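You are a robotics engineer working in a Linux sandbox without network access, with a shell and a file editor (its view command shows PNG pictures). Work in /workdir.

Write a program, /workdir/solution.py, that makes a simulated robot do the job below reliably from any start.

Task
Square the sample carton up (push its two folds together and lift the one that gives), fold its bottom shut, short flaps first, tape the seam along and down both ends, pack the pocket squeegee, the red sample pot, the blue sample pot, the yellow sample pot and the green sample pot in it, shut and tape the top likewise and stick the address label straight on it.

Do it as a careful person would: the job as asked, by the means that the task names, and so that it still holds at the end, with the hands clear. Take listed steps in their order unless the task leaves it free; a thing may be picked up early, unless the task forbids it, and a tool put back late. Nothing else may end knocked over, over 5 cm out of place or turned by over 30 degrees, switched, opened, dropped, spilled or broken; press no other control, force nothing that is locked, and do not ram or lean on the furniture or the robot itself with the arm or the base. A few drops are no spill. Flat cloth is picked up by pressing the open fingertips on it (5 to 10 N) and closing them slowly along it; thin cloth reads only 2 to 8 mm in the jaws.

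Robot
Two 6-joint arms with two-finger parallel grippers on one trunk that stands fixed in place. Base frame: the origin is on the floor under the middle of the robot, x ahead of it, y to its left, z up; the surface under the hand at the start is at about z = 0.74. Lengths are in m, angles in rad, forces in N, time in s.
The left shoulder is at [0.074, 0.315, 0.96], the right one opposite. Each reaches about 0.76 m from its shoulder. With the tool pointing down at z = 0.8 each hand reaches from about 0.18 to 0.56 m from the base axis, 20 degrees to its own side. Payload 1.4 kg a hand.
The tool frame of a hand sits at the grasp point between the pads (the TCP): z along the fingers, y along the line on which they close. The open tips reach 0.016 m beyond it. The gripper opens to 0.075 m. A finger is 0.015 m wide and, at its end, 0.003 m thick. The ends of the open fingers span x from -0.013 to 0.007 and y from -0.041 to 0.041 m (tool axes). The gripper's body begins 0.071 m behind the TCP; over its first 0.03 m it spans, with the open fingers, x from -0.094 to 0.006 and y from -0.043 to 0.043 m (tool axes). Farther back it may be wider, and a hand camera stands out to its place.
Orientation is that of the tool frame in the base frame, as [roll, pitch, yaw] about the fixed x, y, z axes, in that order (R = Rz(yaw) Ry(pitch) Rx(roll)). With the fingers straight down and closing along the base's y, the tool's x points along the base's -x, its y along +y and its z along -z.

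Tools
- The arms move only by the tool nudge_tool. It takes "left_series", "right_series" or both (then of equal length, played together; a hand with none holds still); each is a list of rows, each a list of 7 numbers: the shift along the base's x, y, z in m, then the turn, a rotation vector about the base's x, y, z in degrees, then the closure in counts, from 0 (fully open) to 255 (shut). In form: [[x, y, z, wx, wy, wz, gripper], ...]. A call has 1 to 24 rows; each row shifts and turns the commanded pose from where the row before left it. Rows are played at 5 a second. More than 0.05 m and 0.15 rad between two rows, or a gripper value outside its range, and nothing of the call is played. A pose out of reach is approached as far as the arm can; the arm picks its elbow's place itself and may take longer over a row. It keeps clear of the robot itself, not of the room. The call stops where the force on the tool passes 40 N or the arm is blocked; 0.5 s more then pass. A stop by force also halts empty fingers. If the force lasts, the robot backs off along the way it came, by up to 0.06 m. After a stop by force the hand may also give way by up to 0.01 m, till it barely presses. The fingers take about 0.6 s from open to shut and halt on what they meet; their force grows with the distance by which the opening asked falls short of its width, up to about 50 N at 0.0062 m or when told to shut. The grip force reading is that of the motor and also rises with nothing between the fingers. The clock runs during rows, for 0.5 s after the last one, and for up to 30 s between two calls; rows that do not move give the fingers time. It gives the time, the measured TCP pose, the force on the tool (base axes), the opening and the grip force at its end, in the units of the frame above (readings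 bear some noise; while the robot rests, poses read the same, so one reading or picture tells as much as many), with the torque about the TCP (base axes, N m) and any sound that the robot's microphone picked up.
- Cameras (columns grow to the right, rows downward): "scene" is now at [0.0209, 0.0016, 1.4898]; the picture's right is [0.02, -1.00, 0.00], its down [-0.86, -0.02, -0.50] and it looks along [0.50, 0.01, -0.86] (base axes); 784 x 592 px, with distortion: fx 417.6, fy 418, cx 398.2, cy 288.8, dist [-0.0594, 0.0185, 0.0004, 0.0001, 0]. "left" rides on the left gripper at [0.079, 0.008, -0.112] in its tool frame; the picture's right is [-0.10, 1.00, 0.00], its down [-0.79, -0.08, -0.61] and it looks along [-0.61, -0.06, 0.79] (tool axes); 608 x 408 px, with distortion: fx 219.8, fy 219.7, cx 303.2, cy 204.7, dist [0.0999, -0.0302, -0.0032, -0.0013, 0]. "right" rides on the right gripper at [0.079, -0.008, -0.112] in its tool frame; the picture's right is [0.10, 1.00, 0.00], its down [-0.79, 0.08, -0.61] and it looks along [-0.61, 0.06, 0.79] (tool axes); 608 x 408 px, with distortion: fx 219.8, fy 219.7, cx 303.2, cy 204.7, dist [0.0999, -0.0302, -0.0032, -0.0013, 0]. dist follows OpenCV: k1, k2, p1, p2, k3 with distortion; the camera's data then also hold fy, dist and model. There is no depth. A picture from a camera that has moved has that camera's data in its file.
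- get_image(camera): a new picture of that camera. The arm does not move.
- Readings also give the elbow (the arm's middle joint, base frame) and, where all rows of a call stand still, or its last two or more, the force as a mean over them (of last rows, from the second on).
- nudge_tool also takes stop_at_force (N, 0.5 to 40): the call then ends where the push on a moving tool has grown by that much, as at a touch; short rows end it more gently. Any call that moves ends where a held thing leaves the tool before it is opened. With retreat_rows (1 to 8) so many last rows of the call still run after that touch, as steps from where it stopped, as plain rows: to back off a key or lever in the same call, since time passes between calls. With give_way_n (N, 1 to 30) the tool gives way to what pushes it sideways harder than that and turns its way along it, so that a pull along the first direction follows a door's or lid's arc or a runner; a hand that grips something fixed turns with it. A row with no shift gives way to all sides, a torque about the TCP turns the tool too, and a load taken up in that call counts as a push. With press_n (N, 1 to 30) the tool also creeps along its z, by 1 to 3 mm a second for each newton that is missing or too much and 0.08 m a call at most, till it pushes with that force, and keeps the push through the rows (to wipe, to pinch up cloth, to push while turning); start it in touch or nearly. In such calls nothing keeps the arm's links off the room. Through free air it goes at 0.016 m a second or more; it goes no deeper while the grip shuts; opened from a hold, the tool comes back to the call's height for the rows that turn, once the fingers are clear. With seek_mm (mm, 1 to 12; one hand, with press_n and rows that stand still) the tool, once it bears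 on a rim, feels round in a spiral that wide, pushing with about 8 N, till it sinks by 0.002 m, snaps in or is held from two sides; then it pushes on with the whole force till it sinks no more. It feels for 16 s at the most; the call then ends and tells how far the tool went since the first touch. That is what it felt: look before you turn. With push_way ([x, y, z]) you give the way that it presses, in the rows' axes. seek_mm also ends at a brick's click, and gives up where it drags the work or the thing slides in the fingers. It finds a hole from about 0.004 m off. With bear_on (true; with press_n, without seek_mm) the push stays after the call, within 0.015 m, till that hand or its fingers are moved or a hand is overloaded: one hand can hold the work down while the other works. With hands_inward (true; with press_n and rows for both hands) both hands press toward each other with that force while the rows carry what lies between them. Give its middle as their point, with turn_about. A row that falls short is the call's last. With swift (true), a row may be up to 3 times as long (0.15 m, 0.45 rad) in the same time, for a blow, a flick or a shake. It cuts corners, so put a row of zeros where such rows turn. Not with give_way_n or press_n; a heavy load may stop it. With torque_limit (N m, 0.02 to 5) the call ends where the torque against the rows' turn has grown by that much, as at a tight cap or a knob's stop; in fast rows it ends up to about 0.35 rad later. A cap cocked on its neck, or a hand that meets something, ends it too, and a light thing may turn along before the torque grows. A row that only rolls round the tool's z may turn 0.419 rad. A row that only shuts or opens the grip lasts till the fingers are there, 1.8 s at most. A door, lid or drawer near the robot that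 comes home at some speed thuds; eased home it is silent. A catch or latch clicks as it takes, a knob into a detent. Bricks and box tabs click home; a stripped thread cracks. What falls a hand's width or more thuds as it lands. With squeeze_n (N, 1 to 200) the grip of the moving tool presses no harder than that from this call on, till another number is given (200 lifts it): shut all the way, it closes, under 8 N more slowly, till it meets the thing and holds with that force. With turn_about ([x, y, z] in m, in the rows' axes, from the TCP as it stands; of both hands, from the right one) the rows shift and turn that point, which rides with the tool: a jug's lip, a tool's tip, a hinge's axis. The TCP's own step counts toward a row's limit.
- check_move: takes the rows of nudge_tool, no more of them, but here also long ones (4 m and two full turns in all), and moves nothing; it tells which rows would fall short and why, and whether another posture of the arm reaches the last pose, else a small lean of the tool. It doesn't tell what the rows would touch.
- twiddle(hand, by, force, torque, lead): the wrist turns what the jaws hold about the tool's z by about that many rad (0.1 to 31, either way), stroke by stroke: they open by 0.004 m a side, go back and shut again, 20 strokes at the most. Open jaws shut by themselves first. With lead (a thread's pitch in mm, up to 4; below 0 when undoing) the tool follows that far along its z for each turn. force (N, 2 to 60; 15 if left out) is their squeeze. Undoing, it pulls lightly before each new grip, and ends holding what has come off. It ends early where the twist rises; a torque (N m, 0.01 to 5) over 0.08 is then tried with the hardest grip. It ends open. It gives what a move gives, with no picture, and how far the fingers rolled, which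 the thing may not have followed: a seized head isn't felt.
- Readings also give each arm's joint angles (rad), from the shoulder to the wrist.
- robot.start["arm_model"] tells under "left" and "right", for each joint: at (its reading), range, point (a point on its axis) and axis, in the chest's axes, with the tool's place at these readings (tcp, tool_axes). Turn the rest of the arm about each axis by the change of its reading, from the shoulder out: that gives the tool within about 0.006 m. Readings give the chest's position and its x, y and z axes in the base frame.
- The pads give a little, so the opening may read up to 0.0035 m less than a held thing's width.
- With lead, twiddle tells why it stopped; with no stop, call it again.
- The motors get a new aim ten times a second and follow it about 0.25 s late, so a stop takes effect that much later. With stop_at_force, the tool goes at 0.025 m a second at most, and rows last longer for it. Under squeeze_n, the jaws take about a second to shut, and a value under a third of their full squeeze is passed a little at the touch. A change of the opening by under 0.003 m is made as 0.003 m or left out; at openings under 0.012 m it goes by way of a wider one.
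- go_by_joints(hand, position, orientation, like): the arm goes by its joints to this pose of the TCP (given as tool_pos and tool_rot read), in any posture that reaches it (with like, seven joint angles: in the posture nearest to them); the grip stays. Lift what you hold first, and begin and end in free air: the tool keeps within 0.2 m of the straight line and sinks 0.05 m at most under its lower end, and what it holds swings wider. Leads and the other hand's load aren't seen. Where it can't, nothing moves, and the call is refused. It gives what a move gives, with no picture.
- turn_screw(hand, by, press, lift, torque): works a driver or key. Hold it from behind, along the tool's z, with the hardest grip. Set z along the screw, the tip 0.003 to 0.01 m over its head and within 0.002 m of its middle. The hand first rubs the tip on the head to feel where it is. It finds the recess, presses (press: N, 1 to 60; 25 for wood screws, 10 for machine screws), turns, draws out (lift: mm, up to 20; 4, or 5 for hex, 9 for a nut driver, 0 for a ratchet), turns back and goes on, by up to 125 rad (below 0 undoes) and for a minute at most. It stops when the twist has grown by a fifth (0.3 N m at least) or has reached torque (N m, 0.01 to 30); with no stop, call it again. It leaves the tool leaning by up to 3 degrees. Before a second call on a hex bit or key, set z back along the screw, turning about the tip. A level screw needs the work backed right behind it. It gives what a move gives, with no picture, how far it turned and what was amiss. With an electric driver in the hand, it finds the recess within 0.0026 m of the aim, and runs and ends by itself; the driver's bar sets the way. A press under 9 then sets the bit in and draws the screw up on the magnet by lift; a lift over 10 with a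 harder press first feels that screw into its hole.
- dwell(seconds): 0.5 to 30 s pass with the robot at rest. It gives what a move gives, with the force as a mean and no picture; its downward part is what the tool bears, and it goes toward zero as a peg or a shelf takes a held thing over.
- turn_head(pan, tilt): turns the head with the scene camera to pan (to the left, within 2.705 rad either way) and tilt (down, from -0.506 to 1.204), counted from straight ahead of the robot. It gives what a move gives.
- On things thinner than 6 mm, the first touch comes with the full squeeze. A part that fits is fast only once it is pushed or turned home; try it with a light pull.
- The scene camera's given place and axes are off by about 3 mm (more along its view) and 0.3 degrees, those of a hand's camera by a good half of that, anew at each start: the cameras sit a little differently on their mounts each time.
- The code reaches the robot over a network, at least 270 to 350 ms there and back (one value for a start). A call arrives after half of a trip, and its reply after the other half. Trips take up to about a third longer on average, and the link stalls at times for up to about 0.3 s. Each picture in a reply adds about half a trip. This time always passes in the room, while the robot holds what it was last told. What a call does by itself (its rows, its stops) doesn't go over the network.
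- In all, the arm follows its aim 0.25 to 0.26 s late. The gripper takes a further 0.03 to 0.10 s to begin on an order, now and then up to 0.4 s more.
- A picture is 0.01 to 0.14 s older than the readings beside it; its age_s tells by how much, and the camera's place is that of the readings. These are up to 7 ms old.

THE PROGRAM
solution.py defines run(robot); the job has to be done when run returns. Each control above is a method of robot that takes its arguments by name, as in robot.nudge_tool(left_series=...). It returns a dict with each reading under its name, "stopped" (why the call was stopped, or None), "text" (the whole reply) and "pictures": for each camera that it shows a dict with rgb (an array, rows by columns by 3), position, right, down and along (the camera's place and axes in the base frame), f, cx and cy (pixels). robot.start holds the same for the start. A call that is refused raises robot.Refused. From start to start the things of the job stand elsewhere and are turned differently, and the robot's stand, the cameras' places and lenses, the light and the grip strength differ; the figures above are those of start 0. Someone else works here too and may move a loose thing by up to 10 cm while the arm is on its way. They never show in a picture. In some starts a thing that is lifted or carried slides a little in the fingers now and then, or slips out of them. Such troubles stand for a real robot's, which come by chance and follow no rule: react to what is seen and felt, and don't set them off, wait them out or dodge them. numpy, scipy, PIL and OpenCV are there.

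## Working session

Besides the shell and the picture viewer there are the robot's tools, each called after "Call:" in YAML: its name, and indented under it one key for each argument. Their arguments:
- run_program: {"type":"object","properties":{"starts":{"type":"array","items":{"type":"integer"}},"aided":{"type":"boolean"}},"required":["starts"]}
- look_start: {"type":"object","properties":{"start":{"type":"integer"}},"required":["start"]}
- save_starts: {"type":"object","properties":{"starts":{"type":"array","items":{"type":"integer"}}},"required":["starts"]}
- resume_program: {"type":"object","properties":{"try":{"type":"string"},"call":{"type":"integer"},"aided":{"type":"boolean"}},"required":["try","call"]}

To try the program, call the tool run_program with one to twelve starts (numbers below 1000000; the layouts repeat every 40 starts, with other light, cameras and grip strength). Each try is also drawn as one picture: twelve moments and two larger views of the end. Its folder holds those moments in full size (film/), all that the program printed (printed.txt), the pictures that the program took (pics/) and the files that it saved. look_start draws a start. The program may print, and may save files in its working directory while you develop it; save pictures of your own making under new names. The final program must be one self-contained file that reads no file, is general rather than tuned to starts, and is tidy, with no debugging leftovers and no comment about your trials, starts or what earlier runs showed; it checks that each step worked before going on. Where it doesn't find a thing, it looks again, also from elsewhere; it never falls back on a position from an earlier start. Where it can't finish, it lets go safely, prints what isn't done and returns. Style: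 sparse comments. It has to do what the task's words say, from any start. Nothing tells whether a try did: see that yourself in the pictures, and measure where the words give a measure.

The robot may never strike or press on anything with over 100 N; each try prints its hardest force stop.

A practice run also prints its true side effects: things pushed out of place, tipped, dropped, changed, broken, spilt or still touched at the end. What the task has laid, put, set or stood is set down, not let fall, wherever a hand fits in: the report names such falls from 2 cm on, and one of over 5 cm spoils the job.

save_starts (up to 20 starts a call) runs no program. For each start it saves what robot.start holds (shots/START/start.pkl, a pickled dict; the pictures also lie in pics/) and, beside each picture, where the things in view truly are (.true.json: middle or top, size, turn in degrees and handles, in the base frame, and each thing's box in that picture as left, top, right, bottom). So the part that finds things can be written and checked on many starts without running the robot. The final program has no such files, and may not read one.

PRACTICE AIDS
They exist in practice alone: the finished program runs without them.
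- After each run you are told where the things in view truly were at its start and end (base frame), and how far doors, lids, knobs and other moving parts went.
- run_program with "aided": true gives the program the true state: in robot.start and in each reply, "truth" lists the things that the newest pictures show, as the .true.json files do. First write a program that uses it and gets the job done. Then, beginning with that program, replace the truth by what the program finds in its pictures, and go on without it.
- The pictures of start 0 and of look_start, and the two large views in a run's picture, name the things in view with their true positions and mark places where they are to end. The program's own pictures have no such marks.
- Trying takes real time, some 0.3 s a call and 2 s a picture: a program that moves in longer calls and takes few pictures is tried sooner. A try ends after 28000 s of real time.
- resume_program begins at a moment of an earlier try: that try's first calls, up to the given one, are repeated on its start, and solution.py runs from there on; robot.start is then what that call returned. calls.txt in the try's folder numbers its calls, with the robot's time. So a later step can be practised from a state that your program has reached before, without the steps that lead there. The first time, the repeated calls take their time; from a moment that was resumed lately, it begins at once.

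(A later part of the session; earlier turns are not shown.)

```bash
cd /workdir/dev; wc -l kin.py cam.py arms.py see.py find.py room.py poses.py job.py pack.py; cat arms.py
```

```text
   106 kin.py
    38 cam.py
   250 arms.py
   234 see.py
   392 find.py
   189 room.py
   216 poses.py
   833 job.py
   386 pack.py
  2644 total


class Trouble(Exception):
    """A step that could not be done."""


class Halted(Trouble):
    """A move that the robot cut short."""


def pressing(pose, force=(0, 0, 0), point=None):
    """A pose together with the force that the hand is to exert there at a point."""
    p, R = pose[:2]
    force = np.asarray(force, float)
    return p, R, np.r_[force, cross((p if point is None else point) - p, force)]


def blend(a, b, t):
    return a[0] + t * (b[0] - a[0]), expm(t * logm(b[1] @ a[1].T)) @ a[1], a[2] + t * (b[2] - a[2])


def shifted(pose, d):
    return (pose[0] + d, *pose[1:])


class Calibration:
    """How an arm truly stands: joint zeros, shift and turn of its foot, shift and turn of its camera."""
    SIGMA = np.r_[np.radians([0.6, 0.6, 1.0, 4.0, 3.0, 1.0]), [0.012] * 3, np.radians([0.4, 0.7, 0.3]),
                  [0.0017] * 3, np.radians([0.2] * 3)]

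    def __init__(self, hand, x=None):
        self.hand = hand
        self.x = np.zeros(18) if x is None else x
        self.foot = vec(0.06, 0.3 * SIDE[hand], 0.92)
        self.tilt = expm(self.x[9:12])

    def true(self, p, R):
        p, R = chain(self.hand, ik(self.hand, p, R)[0] + self.x[:6])[:2]
        return self.foot + self.tilt @ (p - self.foot) + self.x[6:9], self.tilt @ R

    def joints(self, p, R):
        q, margin = ik(self.hand, self.foot + self.tilt.T @ (p - self.x[6:9] - self.foot), self.tilt.T @ R)
        q = q - self.x[:6]
        return q, min(np.min(q - Q_MIN), np.min(Q_MAX - q), margin)

    def read(self, p, R):
        return chain(self.hand, self.joints(p, R)[0])[:2]

    def camera(self, reading, place, axes):
        p, R = self.true(*reading)
        to_true = R @ reading[1].T
        return p + to_true @ (place - reading[0]) + R @ self.x[12:15], R @ expm(self.x[15:18]) @ R.T @ to_true @ axes


class Body:
    """The two arms and the cameras, in true coordinates. Forces are made by bending the soft joints."""
    STIFFNESS = vec(80, 80, 70, 10, 11, 10)

    def __init__(self, robot):
        self.robot = robot
        self.last = robot.start
        self.cal = {h: Calibration(h) for h in SIDE}
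        self.grip = {h: 0.0 for h in SIDE}
        self.load = {h: (0.0, np.zeros(3)) for h in SIDE}
        self.head, self.heard = np.zeros(6), ''
        self.sent, self.goal, self.trim, self.astray = {}, {}, {}, set()
        for h in SIDE:
            self.rebase(h, self.reading(h))

    def rebase(self, h, sent):
        self.sent[h], self.goal[h], self.trim[h] = sent, pressing(self.pose(h)), np.zeros(6)

    def anchor(self, h, pose=None):
        """Makes the robot's commanded pose known again, here or at that pose; for a hand in free air."""
        p, R = self.cal[h].read(*pose) if pose else self.reading(h)
        try:
            self.call('go_by_joints', hand=h, position=list(p), orientation=list(Rotation.from_matrix(R).as_euler('xyz')),
                      like=self.last[h + '_joint angles'])
        except self.robot.Refused:
            return
        self.rebase(h, (p, R))
        self.astray.discard(h)

    def call(self, name, **args):
        reply = getattr(self.robot, name)(**args)
        if 'left_tool_pos' in reply:
            self.last = reply
        self.heard += ' '.join(line for line in reply['text'].split('\n') if 'heard' in line)
        return reply

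    def reading(self, h):
        return np.array(self.last[h + '_tool_pos']), Rotation.from_euler('xyz', self.last[h + '_tool_rot']).as_matrix()

    def pose(self, h):
        return self.cal[h].true(*self.reading(h))

    def aim(self, h):
        return self.goal[h][:2]

    def lag(self, h):
        return self.pose(h)[0] - self.aim(h)[0]

    def width(self, h):
        return self.last[h + '_gripper_width']

    def opening(self, h):
        return max(self.width(h) * (self.grip[h] == 255), 0.075 * (1 - self.grip[h] / 255))

    def margin(self, h, pose):
        """How far, in rad, the joints stay from their limits, also when they are bent for a push."""
        q, margin = self.cal[h].joints(*pose[:2])
        if len(pose) > 2 and pose[2].any():
            q = q + self.bend(h, q, pose[2])
            margin = min(margin, np.min(q - Q_MIN) + 0.04, np.min(Q_MAX - q) + 0.04)
        return margin

    def look(self, camera='scene'):
        view = View(self.call('get_image', camera=camera)['pictures'][camera])
        view.name = camera
        view.given = view.p, view.R
        view.hands = {h: (*self.pose(h), self.width(h)) for h in SIDE}
        if camera == 'scene':
            view.p, view.R = view.p + view.R @ self.head[:3], view.R @ expm(self.head[3:])
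        else:
            view.reading = self.reading(camera)
            view.p, view.R = self.cal[camera].camera(view.reading, *view.given)
        return view

    def bend(self, h, q, push):
        p, R, points, axes = chain(h, q)
        weight, centre = self.load[h]
        force, moment = push[:3] + weight * Z, push[3:] + cross(R @ centre, weight * Z)
        return (axes * (np.cross(p - points, force) + moment)).sum(1) / self.STIFFNESS

    def command(self, h, pose):
        """The pose to ask for, so that the arm gets to this one under its load and its push."""
        q = self.cal[h].joints(*pose[:2])[0]
        q = q + self.bend(h, q, pose[2]) + self.trim[h]
        return chain(h, np.clip(q, Q_MIN + vec(0.06, 0.06, 0.27, 0.06, 0.06, 0.06), Q_MAX - 0.06))[:2]

    def move(self, left=None, right=None, step=0.04, turn=0.12, rest=0, **options):
        """Takes each hand through its poses; lists of equal length are played in step."""
        ways = {h: w if isinstance(w, list) else [w] for h, w in (('left', left), ('right', right)) if w is not None}
        legs = max(len(w) for w in ways.values())
        ways = {h: [self.goal[h]] + [s if len(s) > 2 else pressing(s) for s in w + [w[-1]] * (legs - len(w))]
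                for h, w in ways.items()}
        stations = {h: [] for h in ways}
        for i in range(legs):
            n = 1
            for h, w in ways.items():
                (p0, R0), (p1, R1) = (stations[h] or [self.sent[h]])[-1], self.command(h, w[i + 1])
                n = max(n, int(np.ceil(max(np.linalg.norm(p1 - p0) / step, np.linalg.norm(logm(R1 @ R0.T)) / turn) - 0.01)))
            for h, w in ways.items():
                stations[h] += [self.command(h, blend(w[i], w[i + 1], (k + 1) / n)) for k in range(n)]
        for h, w in ways.items():
            stations[h] += [stations[h][-1]] * rest
            self.goal[h] = w[-1]
        self.play(stations, **options)

    def through(self, stations, **options):
        self.move(**{h: [s[h] for s in stations] for h in stations[0]}, **options)

    def wait(self, seconds):
        count = int(np.ceil(seconds / 30))
        for _ in range(count):
            self.call('dwell', seconds=max(0.5, seconds / count))

    def rows(self, h, way):
        """The rows that lead through commanded poses, and the pose after each."""
        rows, poses, (p, R) = [], [], self.sent[h]
        for p1, R1 in way:
            d, w = p1 - p, logm(R1 @ R.T)
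            cut = min(1.0, 0.049 / (np.linalg.norm(d) + 1e-9), 0.148 / (np.linalg.norm(w) + 1e-9))
            rows.append([round(float(v), 6) for v in (*(d * cut), *np.degrees(w * cut), self.grip[h])])
            p, R = p + d * cut, expm(w * cut) @ R
            poses.append((p, R))
        return rows, poses

    def play(self, stations, **options):
        done, lost, total = 0, 0.0, len(next(iter(stations.values())))
        size = int(np.ceil(total / np.ceil(total / 24)))
        while done < total:
            parts = {h: self.rows(h, way[done:done + size]) for h, way in stations.items()}
            reply = self.call('nudge_tool', **{h + '_series': rows for h, (rows, _) in parts.items()}, **options)
            short = re.findall(r'(\w+) hand out of reach.*?\(row (\d+).*?short by ([\d.]+) m and ([\d.]+) rad', reply['text'])
            count = min([size, total - done] + [int(row) for _, row, _, _ in short])
            done += count
            lost += sum(float(shift) + 0.1 * float(turn) + 0.001 for _, _, shift, turn in short)
            self.sent.update({h: poses[count - 1] for h, (_, poses) in parts.items()})
            strayed = list(stations) if reply['stopped'] else [h for h, *_ in short]
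            self.astray.update(SIDE if reply['stopped'] else strayed)
            if reply['stopped'] or lost > 0.013:
                for h in stations:
                    self.rebase(h, self.reading(h) if h in strayed else self.sent[h])
                raise Halted('an arm was stopped' if reply['stopped'] else 'a pose is out of reach')

    def settle(self, *hands, tries=2, within=0.0015):
        """Trims the command until the readings meet the goal; for hands that touch nothing."""
        for _ in range(tries):
            off = {}
            for h in hands:
                (p, R), (p1, R1) = self.aim(h), self.pose(h)
                if np.linalg.norm(p - p1) > within or np.linalg.norm(logm(R @ R1.T)) > 10 * within:
                    error = self.cal[h].joints(p, R)[0] - self.cal[h].joints(p1, R1)[0]
                    self.trim[h] = self.trim[h] + np.clip(error, -0.5 / self.STIFFNESS - 0.01, 0.5 / self.STIFFNESS + 0.01)
                    off[h] = self.goal[h]
            if not off:
                return
            self.move(**off)

    def correct(self, h, limit, yielding):
        """Bends the joints further by what they lag; a yielding hand may lag along its push."""
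        (p, R, push), now = self.goal[h], self.pose(h)
        if yielding and np.linalg.norm(push[:3]) > 0.1:
            n = unit(push[:3])
            lever = np.cross(push[:3], push[3:]) / (push[:3] @ push[:3])
            p = p + n * (n @ (now[0] + now[1] @ R.T @ lever - p - lever))
        q = self.cal[h].joints(p, R)[0]
        trim = self.trim[h] + 0.8 * (q - self.cal[h].joints(*now)[0])
        self.trim[h] = trim * min(1.0, limit / (np.linalg.norm(self.extra(h, trim)) + 1e-9))

    def extra(self, h, trim=None):
        """The force at the TCP that a trim of the joints amounts to."""
        p, _, points, axes = chain(h, self.cal[h].joints(*self.aim(h))[0])
        weight = 1 / np.sqrt(self.STIFFNESS)
        torque = self.STIFFNESS * (self.trim[h] if trim is None else trim)
        return np.linalg.lstsq(np.cross(axes, p - points) * weight[:, None], torque * weight, rcond=None)[0]

    def follow(self, poses, limit=15, yielding=(), **options):
        """Goes through poses (by hand) one at a time and makes up for the lag after each."""
        for pose in poses:
            self.move(**pose, **options)
            for h in pose:
                self.correct(h, limit, h in yielding)

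    def relax(self, *hands):
        for h in hands:
            self.trim[h] = np.zeros(6)

    def let_up(self, *hands):
        """Takes the push off the hands where they stand."""
        self.relax(*hands)
        self.move(**{h: self.pose(h) for h in hands}, step=0.012)

    def jaws(self, rows=4, left=None, right=None, **options):
        """Sets the openings, in m."""
        hands = {h: w for h, w in (('left', left), ('right', right)) if w is not None}
        for h, w in hands.items():
            self.grip[h] = float(np.clip(round(255 * (1 - w / 0.075)), 0, 255))
        self.play({h: [self.sent[h]] * rows for h in hands}, **options)
```

```bash
cd /workdir/dev; cat job.py
```

```text
SHAPES = {'tray': RIM, 'feeder': BERTH, 'gun': GUN, 'squeegee': SQUEEGEE, **dict.fromkeys(POTS, POT)}
ROLLING, TAPING = vec(0.41, -0.06, -90), vec(0.43, -0.1, -53)
PANS = -0.1, 0.15, -0.35


def called(name):
    return name + ' pot' * (name in POTS)


class Bench:
    """Finds the things and gets the hands and the carton to where a step needs them."""

    def __init__(self, robot):
        self.body = Body(robot)
        self.room = Room(self.body)
        self.things = self.room.things
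        self.pan = self.view = self.seen = self.gun_home = None
        self.in_hand = self.upright = self.label_turn = self.grip_for_label = None
        self.packed, self.backdrops, self.loose, self.flap_blocked = [], {}, {}, False
        self.rng = np.random.default_rng(0)

    @property
    def carton(self):
        return self.things['carton'][1]

    @property
    def roll(self):
        return self.things['carton'][0].roll

    def expect(self, spot=None, roll=None, walls=None, short=None, long=None):
        x = self.carton.copy()
        for part, value in ((np.s_[:3], spot), (3, walls), ([5, 7], short), ([4, 6], long)):
            if value is not None:
                x[part] = value
        self.things['carton'] = Carton(self.roll if roll is None else roll), x

    def rim(self, x):
        return axes_of(x, MIDDLE[self.roll] + 0.047)

    def top(self, x):
        return axes_of(x, MIDDLE[self.roll] + 0.053)

    def look(self, pan=PANS[0]):
        if self.pan != pan:
            self.body.call('turn_head', pan=pan, tilt=1.0)
            self.pan = pan
        self.view = self.body.look()
        return self.view

    def park(self, *hands):
        goals = {h: PARK[h] for h in hands or SIDE if np.linalg.norm(self.body.aim(h)[0] - PARK[h][0]) > 0.02}
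        if goals:
            self.room.travel(**goals)

    def head_views(self, h):
        self.park(h)
        for pan in (0.4, 0.1, 0.7):
            yield self.look(pan * SIDE[h])

    def hand_views(self, h):
        for turn in (0, -30, 30):
            R = rot(Z, turn * SIDE[h] + 15 * (h == 'left') - 15)
            self.room.travel(**{h: (vec(0.06, 0.3 * SIDE[h], 1.0) + 0.27 * R[:, 0], R @ rot(Y, -5) @ DOWN)})
            yield self.body.look(h)

    def views(self, h, by_hand):
        """Pictures of one side of the table."""
        for source in (self.hand_views, self.head_views) if by_hand else (self.head_views, self.hand_views):
            yield from source(h)

    def spot(self, view, name):
        def misleading(point):
            on_carton = (abs((point - self.carton[:2]) @ rot(Z, self.carton[2])[:2, :2]) < (HALF_L, HALF_W)).all()
            return on_carton or not in_sight(view, vec(*point, TABLE + 0.03), self.room.poster)
        pots, last = ([self.things[key][1] for key in keys if key in self.things] for keys in (POTS, [name]))
        if name in POTS:
            return find_pot(view, name, misleading)
        if name == 'squeegee':
            return find_squeegee(view, last, pots, self.room.solids([name, 'tray']), misleading)
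        if name == 'tray':
            return find_tray(view, self.things['squeegee'][1], pots)
        return {'feeder': find_label, 'gun': find_gun}[name](view)

    def credit(self, name, x):
        """A thing is likeliest where it was last seen."""
        if name not in self.things:
            return 0.0
        return np.interp(np.linalg.norm((x - self.things[name][1])[:2]), (0.008, 0.016, 0.12, 0.16), (0.07, 0, 0, -0.12))

    def search(self, h, *names, also=(), by_hand=False):
        """Looks from place to place until the things are seen clearly, or else takes their best sightings."""
        fits = {name: [] for name in (*names, *also)}

        def settle(name, least):
            if surest(fits[name], least) is not None:
                self.things[name] = SHAPES[name], surest(fits.pop(name), least)
        for view in self.views(h, by_hand):
            for name in list(fits):
                fits[name] += [(x, score + self.credit(name, x)) for x, score in self.spot(view, name)]
                settle(name, 0.78)
            if not set(fits) & set(names):
                return
        for name in set(fits) & set(names):
            settle(name, 0.56)
            if name in fits:
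                raise Trouble(f'the {called(name)} was not found')

    def calibrate(self):
        """Learns how the arms and cameras truly stand. Gives a new picture, if the carton lay still meanwhile."""
        body = self.body
        self.park()
        views = [self.look(pan) for pan in (0.4, -0.55, -0.1)]
        view, (flat, share) = max(((view, find_flat(view)) for view in views[::-1]), key=lambda seen: min(seen[1][1], 0.8))
        if share < 0.5:
            raise Trouble('the flat carton was not found')
        survey, good = Survey(body, view, flat), dict.fromkeys(SIDE, 0)
        for other in views:
            if other is not view:
                survey.add(other)
        for h in SIDE:
            for pose in survey_poses(h, flat, self.room.judge(h, width=0.075), self.rng):
                self.room.travel(**{h: pose})
                good[h] += survey.add(body.look(h))
            self.park(h)
        flat = survey.finish()
        self.things['carton'] = Carton(0), flat_carton(flat)
        view = self.look()
        return view if min(good.values()) > 2 and np.abs((find_flat(view)[0] - flat) * vec(1, 1, 0.15)).max() < 0.004 else None

    def take_stock(self):
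        view = self.calibrate() or self.calibrate() or self.calibrate()
        if view is None:
            raise Trouble('the hands could not be checked against the carton')
        self.room.edge = find_table_edge(view)
        self.backdrops = {pan: backdrop(view if pan == PANS[0] else self.look(pan), self.carton) for pan in PANS}
        feet = [ends for ends in starmap(find_poster, product(self.backdrops.values(), (0.2, 0.26, 0.32))) if ends is not None]
        if feet:
            self.room.add_poster(max(feet, key=lambda ends: min(ends[1, 1] - ends[0, 1], 0.38)))
        self.search('left', *POTS, 'squeegee')
        self.search('left', 'tray')
        self.search('right', 'feeder', 'gun')
        self.gun_home, self.room.unknown_below = self.things['gun'][1], TABLE
        self.park()
        self.see_carton()

    def locate(self, pan, walls=0.0, short=0.0, long=0.0, former=None):
        """The carton in a new picture and how well it fits. Its angles are free by so much; it may lie as it formerly did."""
        view, (shape, x) = self.look(pan), self.things['carton']
        if x[3] < 3 and not walls:
            flat, share = find_flat(view)
            return shape, flat_carton(flat), share + 0.06
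        view.backdrop = self.backdrops[pan]
        others, angles = self.room.solids(['carton']), vec(walls, long, short, long, short)

        def likely(shape, guess):
            rough = fit(view, shape, guess, (0.12, 0.12, 35, walls, 0, 0, 0, 0), others, 7200)[0]
            return shape, *fit(view, shape, rough, (0.012, 0.012, 5, *angles), others)
        states = [x]
        if walls and not shape.roll:
            states += [np.r_[x[:3], angle, x[4:]] for angle in (10, 35, 60, 88) if abs(angle - x[3]) > 12]
        for flap in np.flatnonzero(angles[1:]) + 4:
            states += [np.where(np.arange(8) == flap, angle, y) for y in states for angle in (5, 50) if abs(angle - x[flap]) > 22]
        fits = [(shape, *fit(view, shape, x, (0.025, 0.025, 10, *angles), others, 2400 if any(angles) else 1200))]
        fits += [likely(shape, y) for y in states] + ([likely(*former)] if former else [])
        trust = [(1.03 if y is fits[0][1] else 1) * (1.08 if abs(y - x)[3:].max() < 22 else 1) for _, y, _ in fits]
        shape, x, share = fits[np.argmax(np.multiply(trust, [explained(view, s, y, others) for s, y, _ in fits]))]
        if walls and x[3] > 45 and not shape.roll:
            x = fit(view, MOUTH, x, (0, 0, 0, *angles), others, 200)[0]
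        return shape, x, share

    def see_carton(self, **free):
        sightings = []
        for pan in PANS:
            sightings.append((*self.locate(pan, **free), pan, self.view))
            if sightings[-1][2] > 0.6:
                break
        shape, x, share, *seen = max(sightings, key=lambda sighting: sighting[2])
        if share < 0.48:
            raise Trouble('the carton is not as it should be')
        self.things['carton'], self.seen = (shape, x), seen
        return x

    def in_place(self):
        pan, before = self.seen
        view = self.look(pan)
        view.backdrop = before.backdrop
        return still_there(before, view, *self.things['carton']) > 0.45

    def ways_up(self, station, height, skip=()):
        return {h: way_up(self.room.judge(h, skip, self.body.opening(h), self.room.held[h]), pose, height) for h, pose in station.items()}

    def descend(self, ways):
        self.body.move(**{h: way[-2::-1] for h, way in ways.items()}, step=0.025)
        if max(self.body.lag(h)[2] for h in ways) > 0.014:
            raise Trouble('a hand came down on something')
        self.body.settle(*ways)

    def rise(self, height, *hands, skip=()):
        self.body.relax(*hands)
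        self.body.move(**{h: way[1:] for h, way in self.ways_up({h: self.body.aim(h) for h in hands}, height, skip).items()}, step=0.03)

    def begin(self, station, height, need=None, usual=None, **openings):
        """Brings the hands down to their first station at the carton, which is first put where the step has room."""
        for _ in range(4):
            if need:
                self.arrange(need, usual)
            poses = station(self.carton)
            self.body.jaws(rows=1, **{h: openings.get(h, 0) for h in poses})
            ways = self.ways_up(poses, height)
            self.room.travel(**{h: way[-1] for h, way in ways.items()})
            if self.in_place():
                self.descend(ways)
                return self.carton
            self.park(*ways)
            self.see_carton()
        raise Trouble('the carton does not stay in its place')

    def finish(self, height, **free):
        self.rise(height, *SIDE)
        self.park()
        return self.see_carton(**free)

    def standing_room(self, roll, x, pressed=True):
        gap = Blocks(self.room.blocks(['carton']) + FULL_TRAY.blocks(self.things['tray'][1])).clearance(outline(roll, x))
        return min(gap, 3 * gap - 0.012, 0.5 * (x[0] - self.room.edge - (0.095 if roll % 180 and pressed else 0.05)))

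    def clamp_room(self, roll, *spots, askew=False):
        """The room that both hands have on the carton at these spots, and their best stances."""
        best = dict.fromkeys(SIDE, (-1.0, (0, 0)))
        for turn, pitch, h in product((0, -8, 8, -16, 16) if askew else (0,), (30, 45, 15, 58, 0, -15, 70), SIDE):
            if best[h][0] < (0.004 if turn else 0.012):
                room = self.room.spare([{h: clamp(x, MIDDLE[roll], (pitch, turn), 0, 0.018)[h]} for x in spots])
                best[h] = max(best[h], (room - 0.0003 * abs(turn), (pitch, turn)))
        rooms, stances = zip(*best.values())
        return min(rooms), stances

    def arrange(self, need, usual, pressed=True):
        """Puts the carton where a step has the room that it needs, near its usual spot."""
        upright = self.carton[3] > 45

        def worth(spot, clamped=upright):
            x = np.r_[spot, self.carton[3:]]
            room = min(self.standing_room(self.roll, x, pressed), 0.012)
            room = room - 0.1 if room < -0.01 else min(room, need(x), self.clamp_room(self.roll, x)[0] if clamped else 1.0)
            return room - 0.0007 * (((spot - usual) / vec(0.08, 0.08, 12)) ** 2).sum()
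        if worth(self.carton[:3], False) > 0.008:
            return
        best = aim = best_spot(worth, usual)
        play = vec(0.006, 0.006, 2.5)
        for slack in (0.004, 0.006, 0.008):
            now = worth(self.carton[:3], False)
            if now > worth(best) - slack or (upright or now > 0) and (abs(self.carton[:3] - best) < play).all():
                return
            if not upright:
                self.slide(aim)
                aim = best + np.clip(aim - self.carton[:3], -play, play)
            elif self.clamp_room(self.roll, self.carton, askew=True)[0] > -0.008:
                self.carry(best)

    def sliding_way(self, x, spot):
        """Spots that lead the flat carton past the things beside it."""
        def leg(a, b):
            return np.linspace(a, b, int(max(np.linalg.norm((b - a)[:2]) / 0.02, abs(b - a)[2] / 8)) + 2)

        def room(way):
            rooms = [min(0.02, self.standing_room(0, np.r_[y, self.carton[3:]])) for y in way]
            return min(rooms) + 0.2 * np.mean(rooms) - 0.0002 * len(way)
        halfways = (x + (spot - x) * shares for shares in product((0, 0.5, 1), repeat=3))
        return max((np.r_[leg(x, halfway), leg(halfway, spot)[1:]] for halfway in halfways), key=room)

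    def slide(self, spot):
        body = self.body
        x = self.begin(lambda x: {h: dragging(h, x, x, 0, 0.015) for h in SIDE}, 0.08)[:3]
        body.move(**{h: [dragging(h, x, x, force) for force in (0, 6)] for h in SIDE}, step=0.008)
        off = {h: (body.pose(h)[0] - body.aim(h)[0]) * vec(1, 1, 0) for h in SIDE}
        way = [*self.sliding_way(x, spot), spot, spot]
        body.follow([{h: shifted(dragging(h, b, a, 6), off[h]) for h in SIDE} for a, b in zip(way, way[1:])], limit=5, yielding=SIDE, step=0.012)
        body.let_up(*SIDE)
        self.expect(spot)
        self.finish(0.07)

    def take(self, stance, need=None, usual=None):
        height = MIDDLE[self.roll]

        def station(x):
            if self.room.spare([clamp(x, height, stance(x), 0, 0.015)]) < -0.012:
                raise Trouble('the hands have no room at the carton')
            return clamp(x, height, stance(x), 0, 0.02)
        x = self.begin(station, 0.08, need, usual)
        self.body.through([clamp(x, height, stance(x), force) for force in (0, self.clamp_force())], step=0.008, rest=2)
        return x, stance(x)

    def clamp_force(self):
        return 10 if self.packed else 6

    def convey(self, stations, **pace):
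        """Moves the clamped carton a stretch at a time, as long as it keeps the hands apart."""
        body = self.body
        for k in range(0, len(stations), 2):
            body.through(stations[k:k + 2], **pace)
            felt, meant = (np.linalg.norm(where('left')[0] - where('right')[0]) for where in (body.pose, body.aim))
            if felt < meant - 0.02:
                raise Trouble('the carton slipped from the hands')

    def put(self, spot, roll, stance, **free):
        height = MIDDLE[roll]
        self.body.through([clamp(spot, height - 0.002, stance, self.clamp_force()), clamp(spot, height, stance),
                           clamp(spot, height, stance, 0, 0.022)], step=0.008)
        self.expect(spot, roll)
        self.finish(0.08, **free)

    def carry(self, goal):
        """Carries the carton toward a spot, as far as the hands have room without a new hold."""
< truncated lines 316-550 >
...steadying(self):
        """The right hand's hold and opening while the far flap is folded. Over the goods it must keep the short flap down."""
        return (on_flap_root, 0.0) if self.packed else (astride_near_flap, 0.04)

    def folding_room(self, x):
        rim = self.rim(x)
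        room = self.room.spare([{'left': on_far_flap(rim, -22), 'right': self.steadying()[0](rim, 1)}, {'left': on_far_flap(rim, 88, 0.6)},
                                {'left': holding_far_flap(rim, 88, 1.0), 'right': on_near_flap(rim, -22)}])
        return min(room, 0.009 + 0.25 * self.taping_room(x))

    def crease(self, h, first, station):
        """Leads one hand's long flap shut. A station is made from the angle, the moment and the other hand's counterpush."""
        for angle in (-8, 0, 6, 13, 21, 29, 37, 46, 55, 64, 73, 81, 88):
            if angle > first - 12:
                moment = np.interp(angle, (-5, 0, 10, 35, 90), (0, 0.2, 0.4, 0.48, 0.46))
                self.body.move(**station(angle, moment, 14 * moment * np.cos(np.radians(angle))), step=0.012)
                self.body.correct(h, 5, False)
                self.flap_blocked = np.linalg.norm(self.body.lag(h)) > 0.04
                if self.flap_blocked:
                    raise Trouble('a long flap is blocked')

    def fold_far(self):
        """The right hand keeps the carton in place."""
        body, (hold, opening) = self.body, self.steadying()

        def station(x):
            return {'left': on_far_flap(self.rim(x), min(x[6], 0) - 22), 'right': hold(self.rim(x), height=0.02)}
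        x = self.begin(station, 0.07, self.folding_room, TAPING, right=opening)
        rim = self.rim(x)
        try:
            if opening:
                body.move(right=hold(rim), step=0.008)
                body.jaws(right=0.001)
            body.follow([{'right': hold(rim, share)} for share in (0.12, 0.55, 1)], limit=4, yielding=['right'], step=0.008)
            self.crease('left', min(x[6], 0), lambda a, moment, push: {'left': on_far_flap(rim, a, moment), 'right': hold(rim, 1, push)})
            body.wait(8)
            body.relax('left')
            body.move(left=[on_far_flap(rim, a, max(0, a - 55) / 90) for a in (88, 78, 68, 58, 48, 30)], step=0.012)
        finally:
            body.let_up(*SIDE)
            body.jaws(right=opening)
        body.move(right=shifted(body.aim('right'), 0.025 * Z), step=0.012)
        self.expect(long=(x[4], 48))

    def fold_near(self):
        """The left hand keeps the carton in place and the far flap down."""
        body = self.body
        x = self.begin(lambda x: {'left': holding_far_flap(self.rim(x), x[6] - 16), 'right': on_near_flap(self.rim(x), x[4] - 22)}, 0.05, self.folding_room, TAPING)
        rim = self.rim(x)
        body.follow([{'left': holding_far_flap(rim, x[6] + share * (88 - x[6]), 0.52 * share)} for share in (0, 0.25, 0.5, 0.75, 1)], limit=4, step=0.012)
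        body.follow([{'left': holding_far_flap(rim, 88, moment)} for moment in (0.8, 1.0)], limit=4, yielding=['left'], step=0.012)
        self.crease('right', x[4], lambda a, moment, push: {'left': holding_far_flap(rim, 88, np.interp(a, (40, 85), (1.0, 0.6)), push),
                                                            'right': on_near_flap(rim, a, moment)})
        body.wait(30)
        # The left hand leaves first: its fingertip may have dug into the card.
        for h, on_flap in (('left', holding_far_flap), ('right', on_near_flap)):
            way = [on_flap(rim, a, max(0, a - 55) / 90) for a in (88, 78, 68, 58, 48, 36)]
            body.relax(h)
            body.move(**{h: way + [shifted(way[-1], 0.04 * Z)] * (h == 'left')}, step=0.012)
        self.expect(long=52)

    def fold_long(self):
        if self.flap_blocked and self.carton[6] < 15:
            self.fold_short()
        self.loose = {'long': 16}
        for _ in range(5):
            (self.fold_far if self.carton[6] < 32 else self.fold_near)()
            if self.finish(0.06, long=16)[[4, 6]].min() > 40:
                return
        raise Trouble('the long flaps do not stay down')

    def close_look(self, h, name, confirmed):
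        """A thing's place, turn and height as the hand above it sees them. A place confirmed from elsewhere holds where glare blinds the hand."""
        view, (shape, x), others = self.body.look(h), self.things[name], self.room.solids([name])
        fits = [fit(view, shape, (*x, 0), (span, span, 6 * (name not in POTS), 0.008), others, 2400) for span in (0.006, 0.013, 0.02)]
        if name == 'gun':
            fits = [fit_gun(view, rough) for rough, _ in fits]
        least = 0.66 if name == 'squeegee' else 0.8
        return surest([*fits, (vec(*x, 0), 0.85 * least)], 0 if confirmed else least)

    def hover(self, h, name, grasp, opening):
        """Lowers an open hand round a thing after a close look at it."""
        confirmed = False
        for count in range(5):
            shape, x = self.things[name]
            pose = grasp(x)
            self.body.jaws(**{h: opening}, rows=1)
            ways = self.ways_up({h: pose}, 0.085, [name])
            self.room.travel(**{h: ways[h][-1]})
            seen = self.close_look(h, name, confirmed)
            if seen is not None:
                self.things[name] = shape, seen[:3]
                turn, o = rot(Z, seen[2] - x[2]), standing_at(x)[0] - (seen[3] - np.clip(seen[3], -0.004, 0.003)) * Z
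                way = [(standing_at(seen)[0] + turn @ (p - o), turn @ R) for p, R in ways[h]]
                if np.linalg.norm(seen[:2] - x[:2]) > 0.005 and min(self.body.margin(h, pose) for pose in way[:-1]) < 0.07:
                    continue
                self.descend({h: way[1:]})
                self.body.move(**{h: way[0]}, step=0.015)
                if self.body.lag(h)[2] < (0.02 if name == 'gun' else 0.012):
                    self.body.settle(h)
                    return way[0]
                self.rise(0.085, h, skip=[name])
            self.search(h, name, by_hand=count % 2)
            confirmed = np.linalg.norm((self.things[name][1] - x)[:2]) < 0.008
        raise Trouble(f'the {called(name)} is not where it was seen')

    def lift_gun(self, grasp):
        body = self.body
        for _ in range(3):
            pose = self.hover('right', 'gun', grasp, 0.06)
            body.jaws(right=0, rows=5)
            if 0.017 < body.width('right') < 0.03:
                x = self.things.pop('gun')[1]
                o, G = standing_at(x)
                self.room.held['right'] = held_by(pose, carried(GUN_BEADS, o + GUN_HEIGHT * Z, G))
                body.load['right'] = 3.7, (o + G @ vec(0.015, 0, GUN_HEIGHT) - pose[0]) @ pose[1]
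                return x
            body.jaws(right=0.06)
            self.rise(0.09, 'right')
            self.search('right', 'gun')
        raise Trouble('the tape gun could not be gripped')

    def leave_gun(self, x):
        self.body.load['right'], self.room.held['right'], self.things['gun'] = (0.0, np.zeros(3)), NOTHING, (GUN, x)

    def lay_gun(self, x, pose):
        body = self.body
        body.move(right=shifted(pose, 0.012 * Z), step=0.02)
        body.settle('right')
        body.move(right=pose, step=0.008)
        self.leave_gun(x)
        body.move(right=pose)
        body.jaws(right=0.06)
        self.rise(0.09, 'right', skip=['gun'])

    def wrist_turn(self, x):
        """How far the gun must be turned for the hand to take it with the camera toward its nose."""
        return next((turn for turn in range(0, 60, 2) if self.body.margin('right', on_handle(turned_gun(x, turn))) > 0.09), 60)

    def gun_at_hand(self):
        return turned_gun(self.gun_home, self.wrist_turn(self.gun_home))

    def shift_gun(self, goal):
        """Moves the gun just over the table. The hand leans sideways if it does not reach the handle otherwise."""
        def hold(x, pitch, lean):
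            return shifted(on_handle(x, grip=rot(X, lean) @ rot(Y, -pitch) @ DOWN), 0.0005 * abs(lean) * Z)

        def worth(x, pitch, lean):
            return min(0.2, *(self.body.margin('right', pose) for pose in (hold(x, pitch, lean), hold(goal, pitch, 0)))) - 0.003 * abs(lean)

        def grasp(x):
            plans.append(max(product((5, 15, 25, 35), range(-32, 33, 4)), key=lambda angles: worth(x, *angles)))
            return hold(x, *plans[-1])
        plans = []
        x = self.lift_gun(grasp)
        pitch, lean = plans[-1]
        way = [hold(x + share * (goal - x), pitch, (1 - share) * lean) for share in np.linspace(0, 1, 5)]
        self.body.move(right=[shifted(pose, 0.015 * Z) for pose in way], step=0.015, turn=0.06)
        self.lay_gun(goal, way[-1])

    def has_gun(self):
        if 'gun' not in self.things and self.body.width('right') < 0.012:
            self.leave_gun(self.gun_home)
        return 'gun' not in self.things

    def take_gun(self):
        self.search('right', 'gun')
        if self.wrist_turn(self.things['gun'][1]) > 8:
            self.shift_gun(self.gun_at_hand())

        def grasp(x):
            if self.wrist_turn(x) > 16:
                raise Trouble('the tape gun does not lie at hand')
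            return on_handle(x, self.wrist_turn(x))
        self.lift_gun(grasp)
        self.room.held['right'] = held_by((GRIP_AT, GRIP), GUN_BEADS)
        self.rise(0.12, 'right')

    def return_gun(self):
        x = self.gun_at_hand()
        ways = self.ways_up({'right': shifted(on_handle(x), 0.012 * Z)}, 0.11)
        self.room.travel(right=ways['right'][-1])
        self.body.move(right=ways['right'][:0:-1], step=0.025)
        self.lay_gun(x, on_handle(x))

    def straighten_gun(self):
        self.search('right', 'gun')
        if (abs(self.things['gun'][1] - self.gun_home) > (0.03, 0.03, 20)).any():
            self.shift_gun(self.gun_home)
        self.park()

    def hold_seam(self):
        """Presses both long flaps shut with the left hand. Gives its pose for a push along the seam."""
        body = self.body
        top = self.top(self.begin(lambda x: {'left': on_seam(self.top(x), 0, 0.055)}, 0.04, left=0.07))
        body.follow([{'left': on_seam(top, force, z)} for force, z in ((1, 0.032), (4, 0.022), (8, 0.012), (14, 0.002))], limit=3, step=0.012)
        body.jaws(left=0.036)
        body.relax('left')
        body.move(left=on_seam(top, 18), step=0.012)
        p, R = body.pose('left')

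        def brace(push):
            return pressing((p, R), push * top[1] - 18 * Z, p + R @ PAD_EDGE)
        body.move(left=brace(0), step=0.012)
        self.expect(long=90)
        return brace

    def glide(self, top, *way):
        """Takes the gun through the air, round an edge of the carton."""
        self.body.relax('right')
        self.body.move(right=[rolling(top, *w) for w in way], step=0.01, turn=0.05)
        self.body.settle('right')

    def roll_tape(self, top, *way):
        """Rolls the gun on the carton. Gives how far the roller stands from its aim at the end."""
        for w in way:
            self.body.follow([{'right': rolling(top, *w)}], limit=6, yielding=['right'], step=0.008, turn=0.05)
            lag = roller_of(self.body.pose('right')) - roller_of(self.body.aim('right'))
            if abs(lag[2]) > 0.03 or self.body.width('right') < 0.012:
                raise Trouble('the tape gun lost its way on the carton')
        return lag

    def start_tape(self, top, brace):
        """Sticks the tape's end to the right wall and rolls it up. Gives the carton's top as the roller felt it."""
        body, u = self.body, top[1]
        self.room.travel(right=rolling(top, WALL + 0.02, 0.05, 5))
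        for force, lean in ((6, 5), (8, -3), (9, 1)):
            self.glide(top, (WALL + 0.012, -0.056, lean))
            self.roll_tape(top, (WALL, -0.056, lean, -2 * u))
            body.heard = ''
            body.move(left=brace(0.7 * force), right=rolling(top, WALL, -0.056, lean, -force * u), step=0.008)
            off = self.roll_tape(top, *[(WALL, z, lean, -force * u) for z in (-0.045, -0.033, -0.021, -0.011)]) @ u
            top = (top[0] + (off - np.clip(off, -0.005, 0.005)) * u, *top[1:])
            body.relax('right')
            body.move(left=brace(0), right=rolling(top, WALL + 0.003, -0.007, lean), step=0.01)
            if 'rip' in body.heard:
                return top
            self.glide(top, (WALL + 0.012, -0.011, 5))
        raise Trouble('the tape does not stick')

    def lay_tape(self, top):
        body, u, r = self.body, top[1], ROLLER_RADIUS

        def along(*places):
            return [(s, r, np.interp(s, (-0.1, -0.02, 0.025, 0.1), (32, 20, 15, 12)), -np.interp(s, (-0.1, -0.06), (6, 8)) * Z) for s in places]
        self.glide(top, (WALL + 0.002, 0.018, 8), (HALF_L - 0.01, 0.018, 12))
        self.roll_tape(top, (HALF_L - 0.011, r, 12, -3 * Z), *along(0.095, 0.078, 0.06, 0.042, 0.025))
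        body.move(left=[(*body.aim('left'), 0.15 * body.goal['left'][2]), shifted(on_seam(top, 0, 0.025), -0.025 * u)], step=0.012)
        body.jaws(left=0, rows=1)
        body.move(left=[on_corner(top, 0, 0.03), on_corner(top, 0, 0.012)], step=0.02)
        body.settle('left')
        body.follow([{'left': on_corner(top, force)} for force in (3, 8, 14)], limit=3, yielding=['left'], step=0.012)
        self.roll_tape(top, *along(0.02, 0, -0.02, -0.04, -0.06, -0.08, -0.095))
        self.glide(top, (-0.098, r + 0.002, 32), (-0.105, r + 0.008, 32), (-WALL - 0.008, r + 0.002, 33))
        self.glide(top, (-WALL - 0.008, -0.002, 38), (-WALL - 0.006, -0.012, 45))
        self.roll_tape(top, (-WALL, -0.012, 46, 2 * u), *[(-WALL, z, 47, 4 * u) for z in (-0.014, -0.024, -0.036, -0.048, -0.058)])
        body.heard = ''
        for lean in (42, 37, 32, 28, 24):
            if lean > 35 or 'snap' not in body.heard:
                self.roll_tape(top, (-WALL, -0.058, lean, 4 * u))
        body.relax('right')
        body.move(right=[rolling(top, *w) for w in ((-WALL - 0.002, -0.058, 32), (-WALL - 0.02, -0.05, 30), (-WALL - 0.02, 0, 22), (-WALL - 0.015, 0.06, 15))], step=0.012)
        body.move(right=rolling(top, 0.15, 0.07, 10))

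    def is_taped(self):
        c, u, w = self.top(self.see_carton())
        end = c - (HALF_L + 0.002) * u
        return taped_share(self.seen[1], c - 0.09 * u, c + 0.09 * u, w) > 0.6 and taped_share(self.seen[1], end - 0.015 * Z, end - 0.04 * Z, w) > 0.2

    def tape(self):
        self.loose = {'long': 16}
        for _ in range(2):
            self.arrange(self.taping_room, TAPING)
            self.take_gun()
            self.see_carton()
            brace = self.hold_seam()
            self.lay_tape(self.start_tape(self.top(self.see_carton()), brace))
            self.body.let_up('left')
            self.rise(0.07, 'left')
            self.return_gun()
            self.park()
            if self.is_taped():
                return self.expect(short=90)
        raise Trouble('the tape does not lie on the seam')
```

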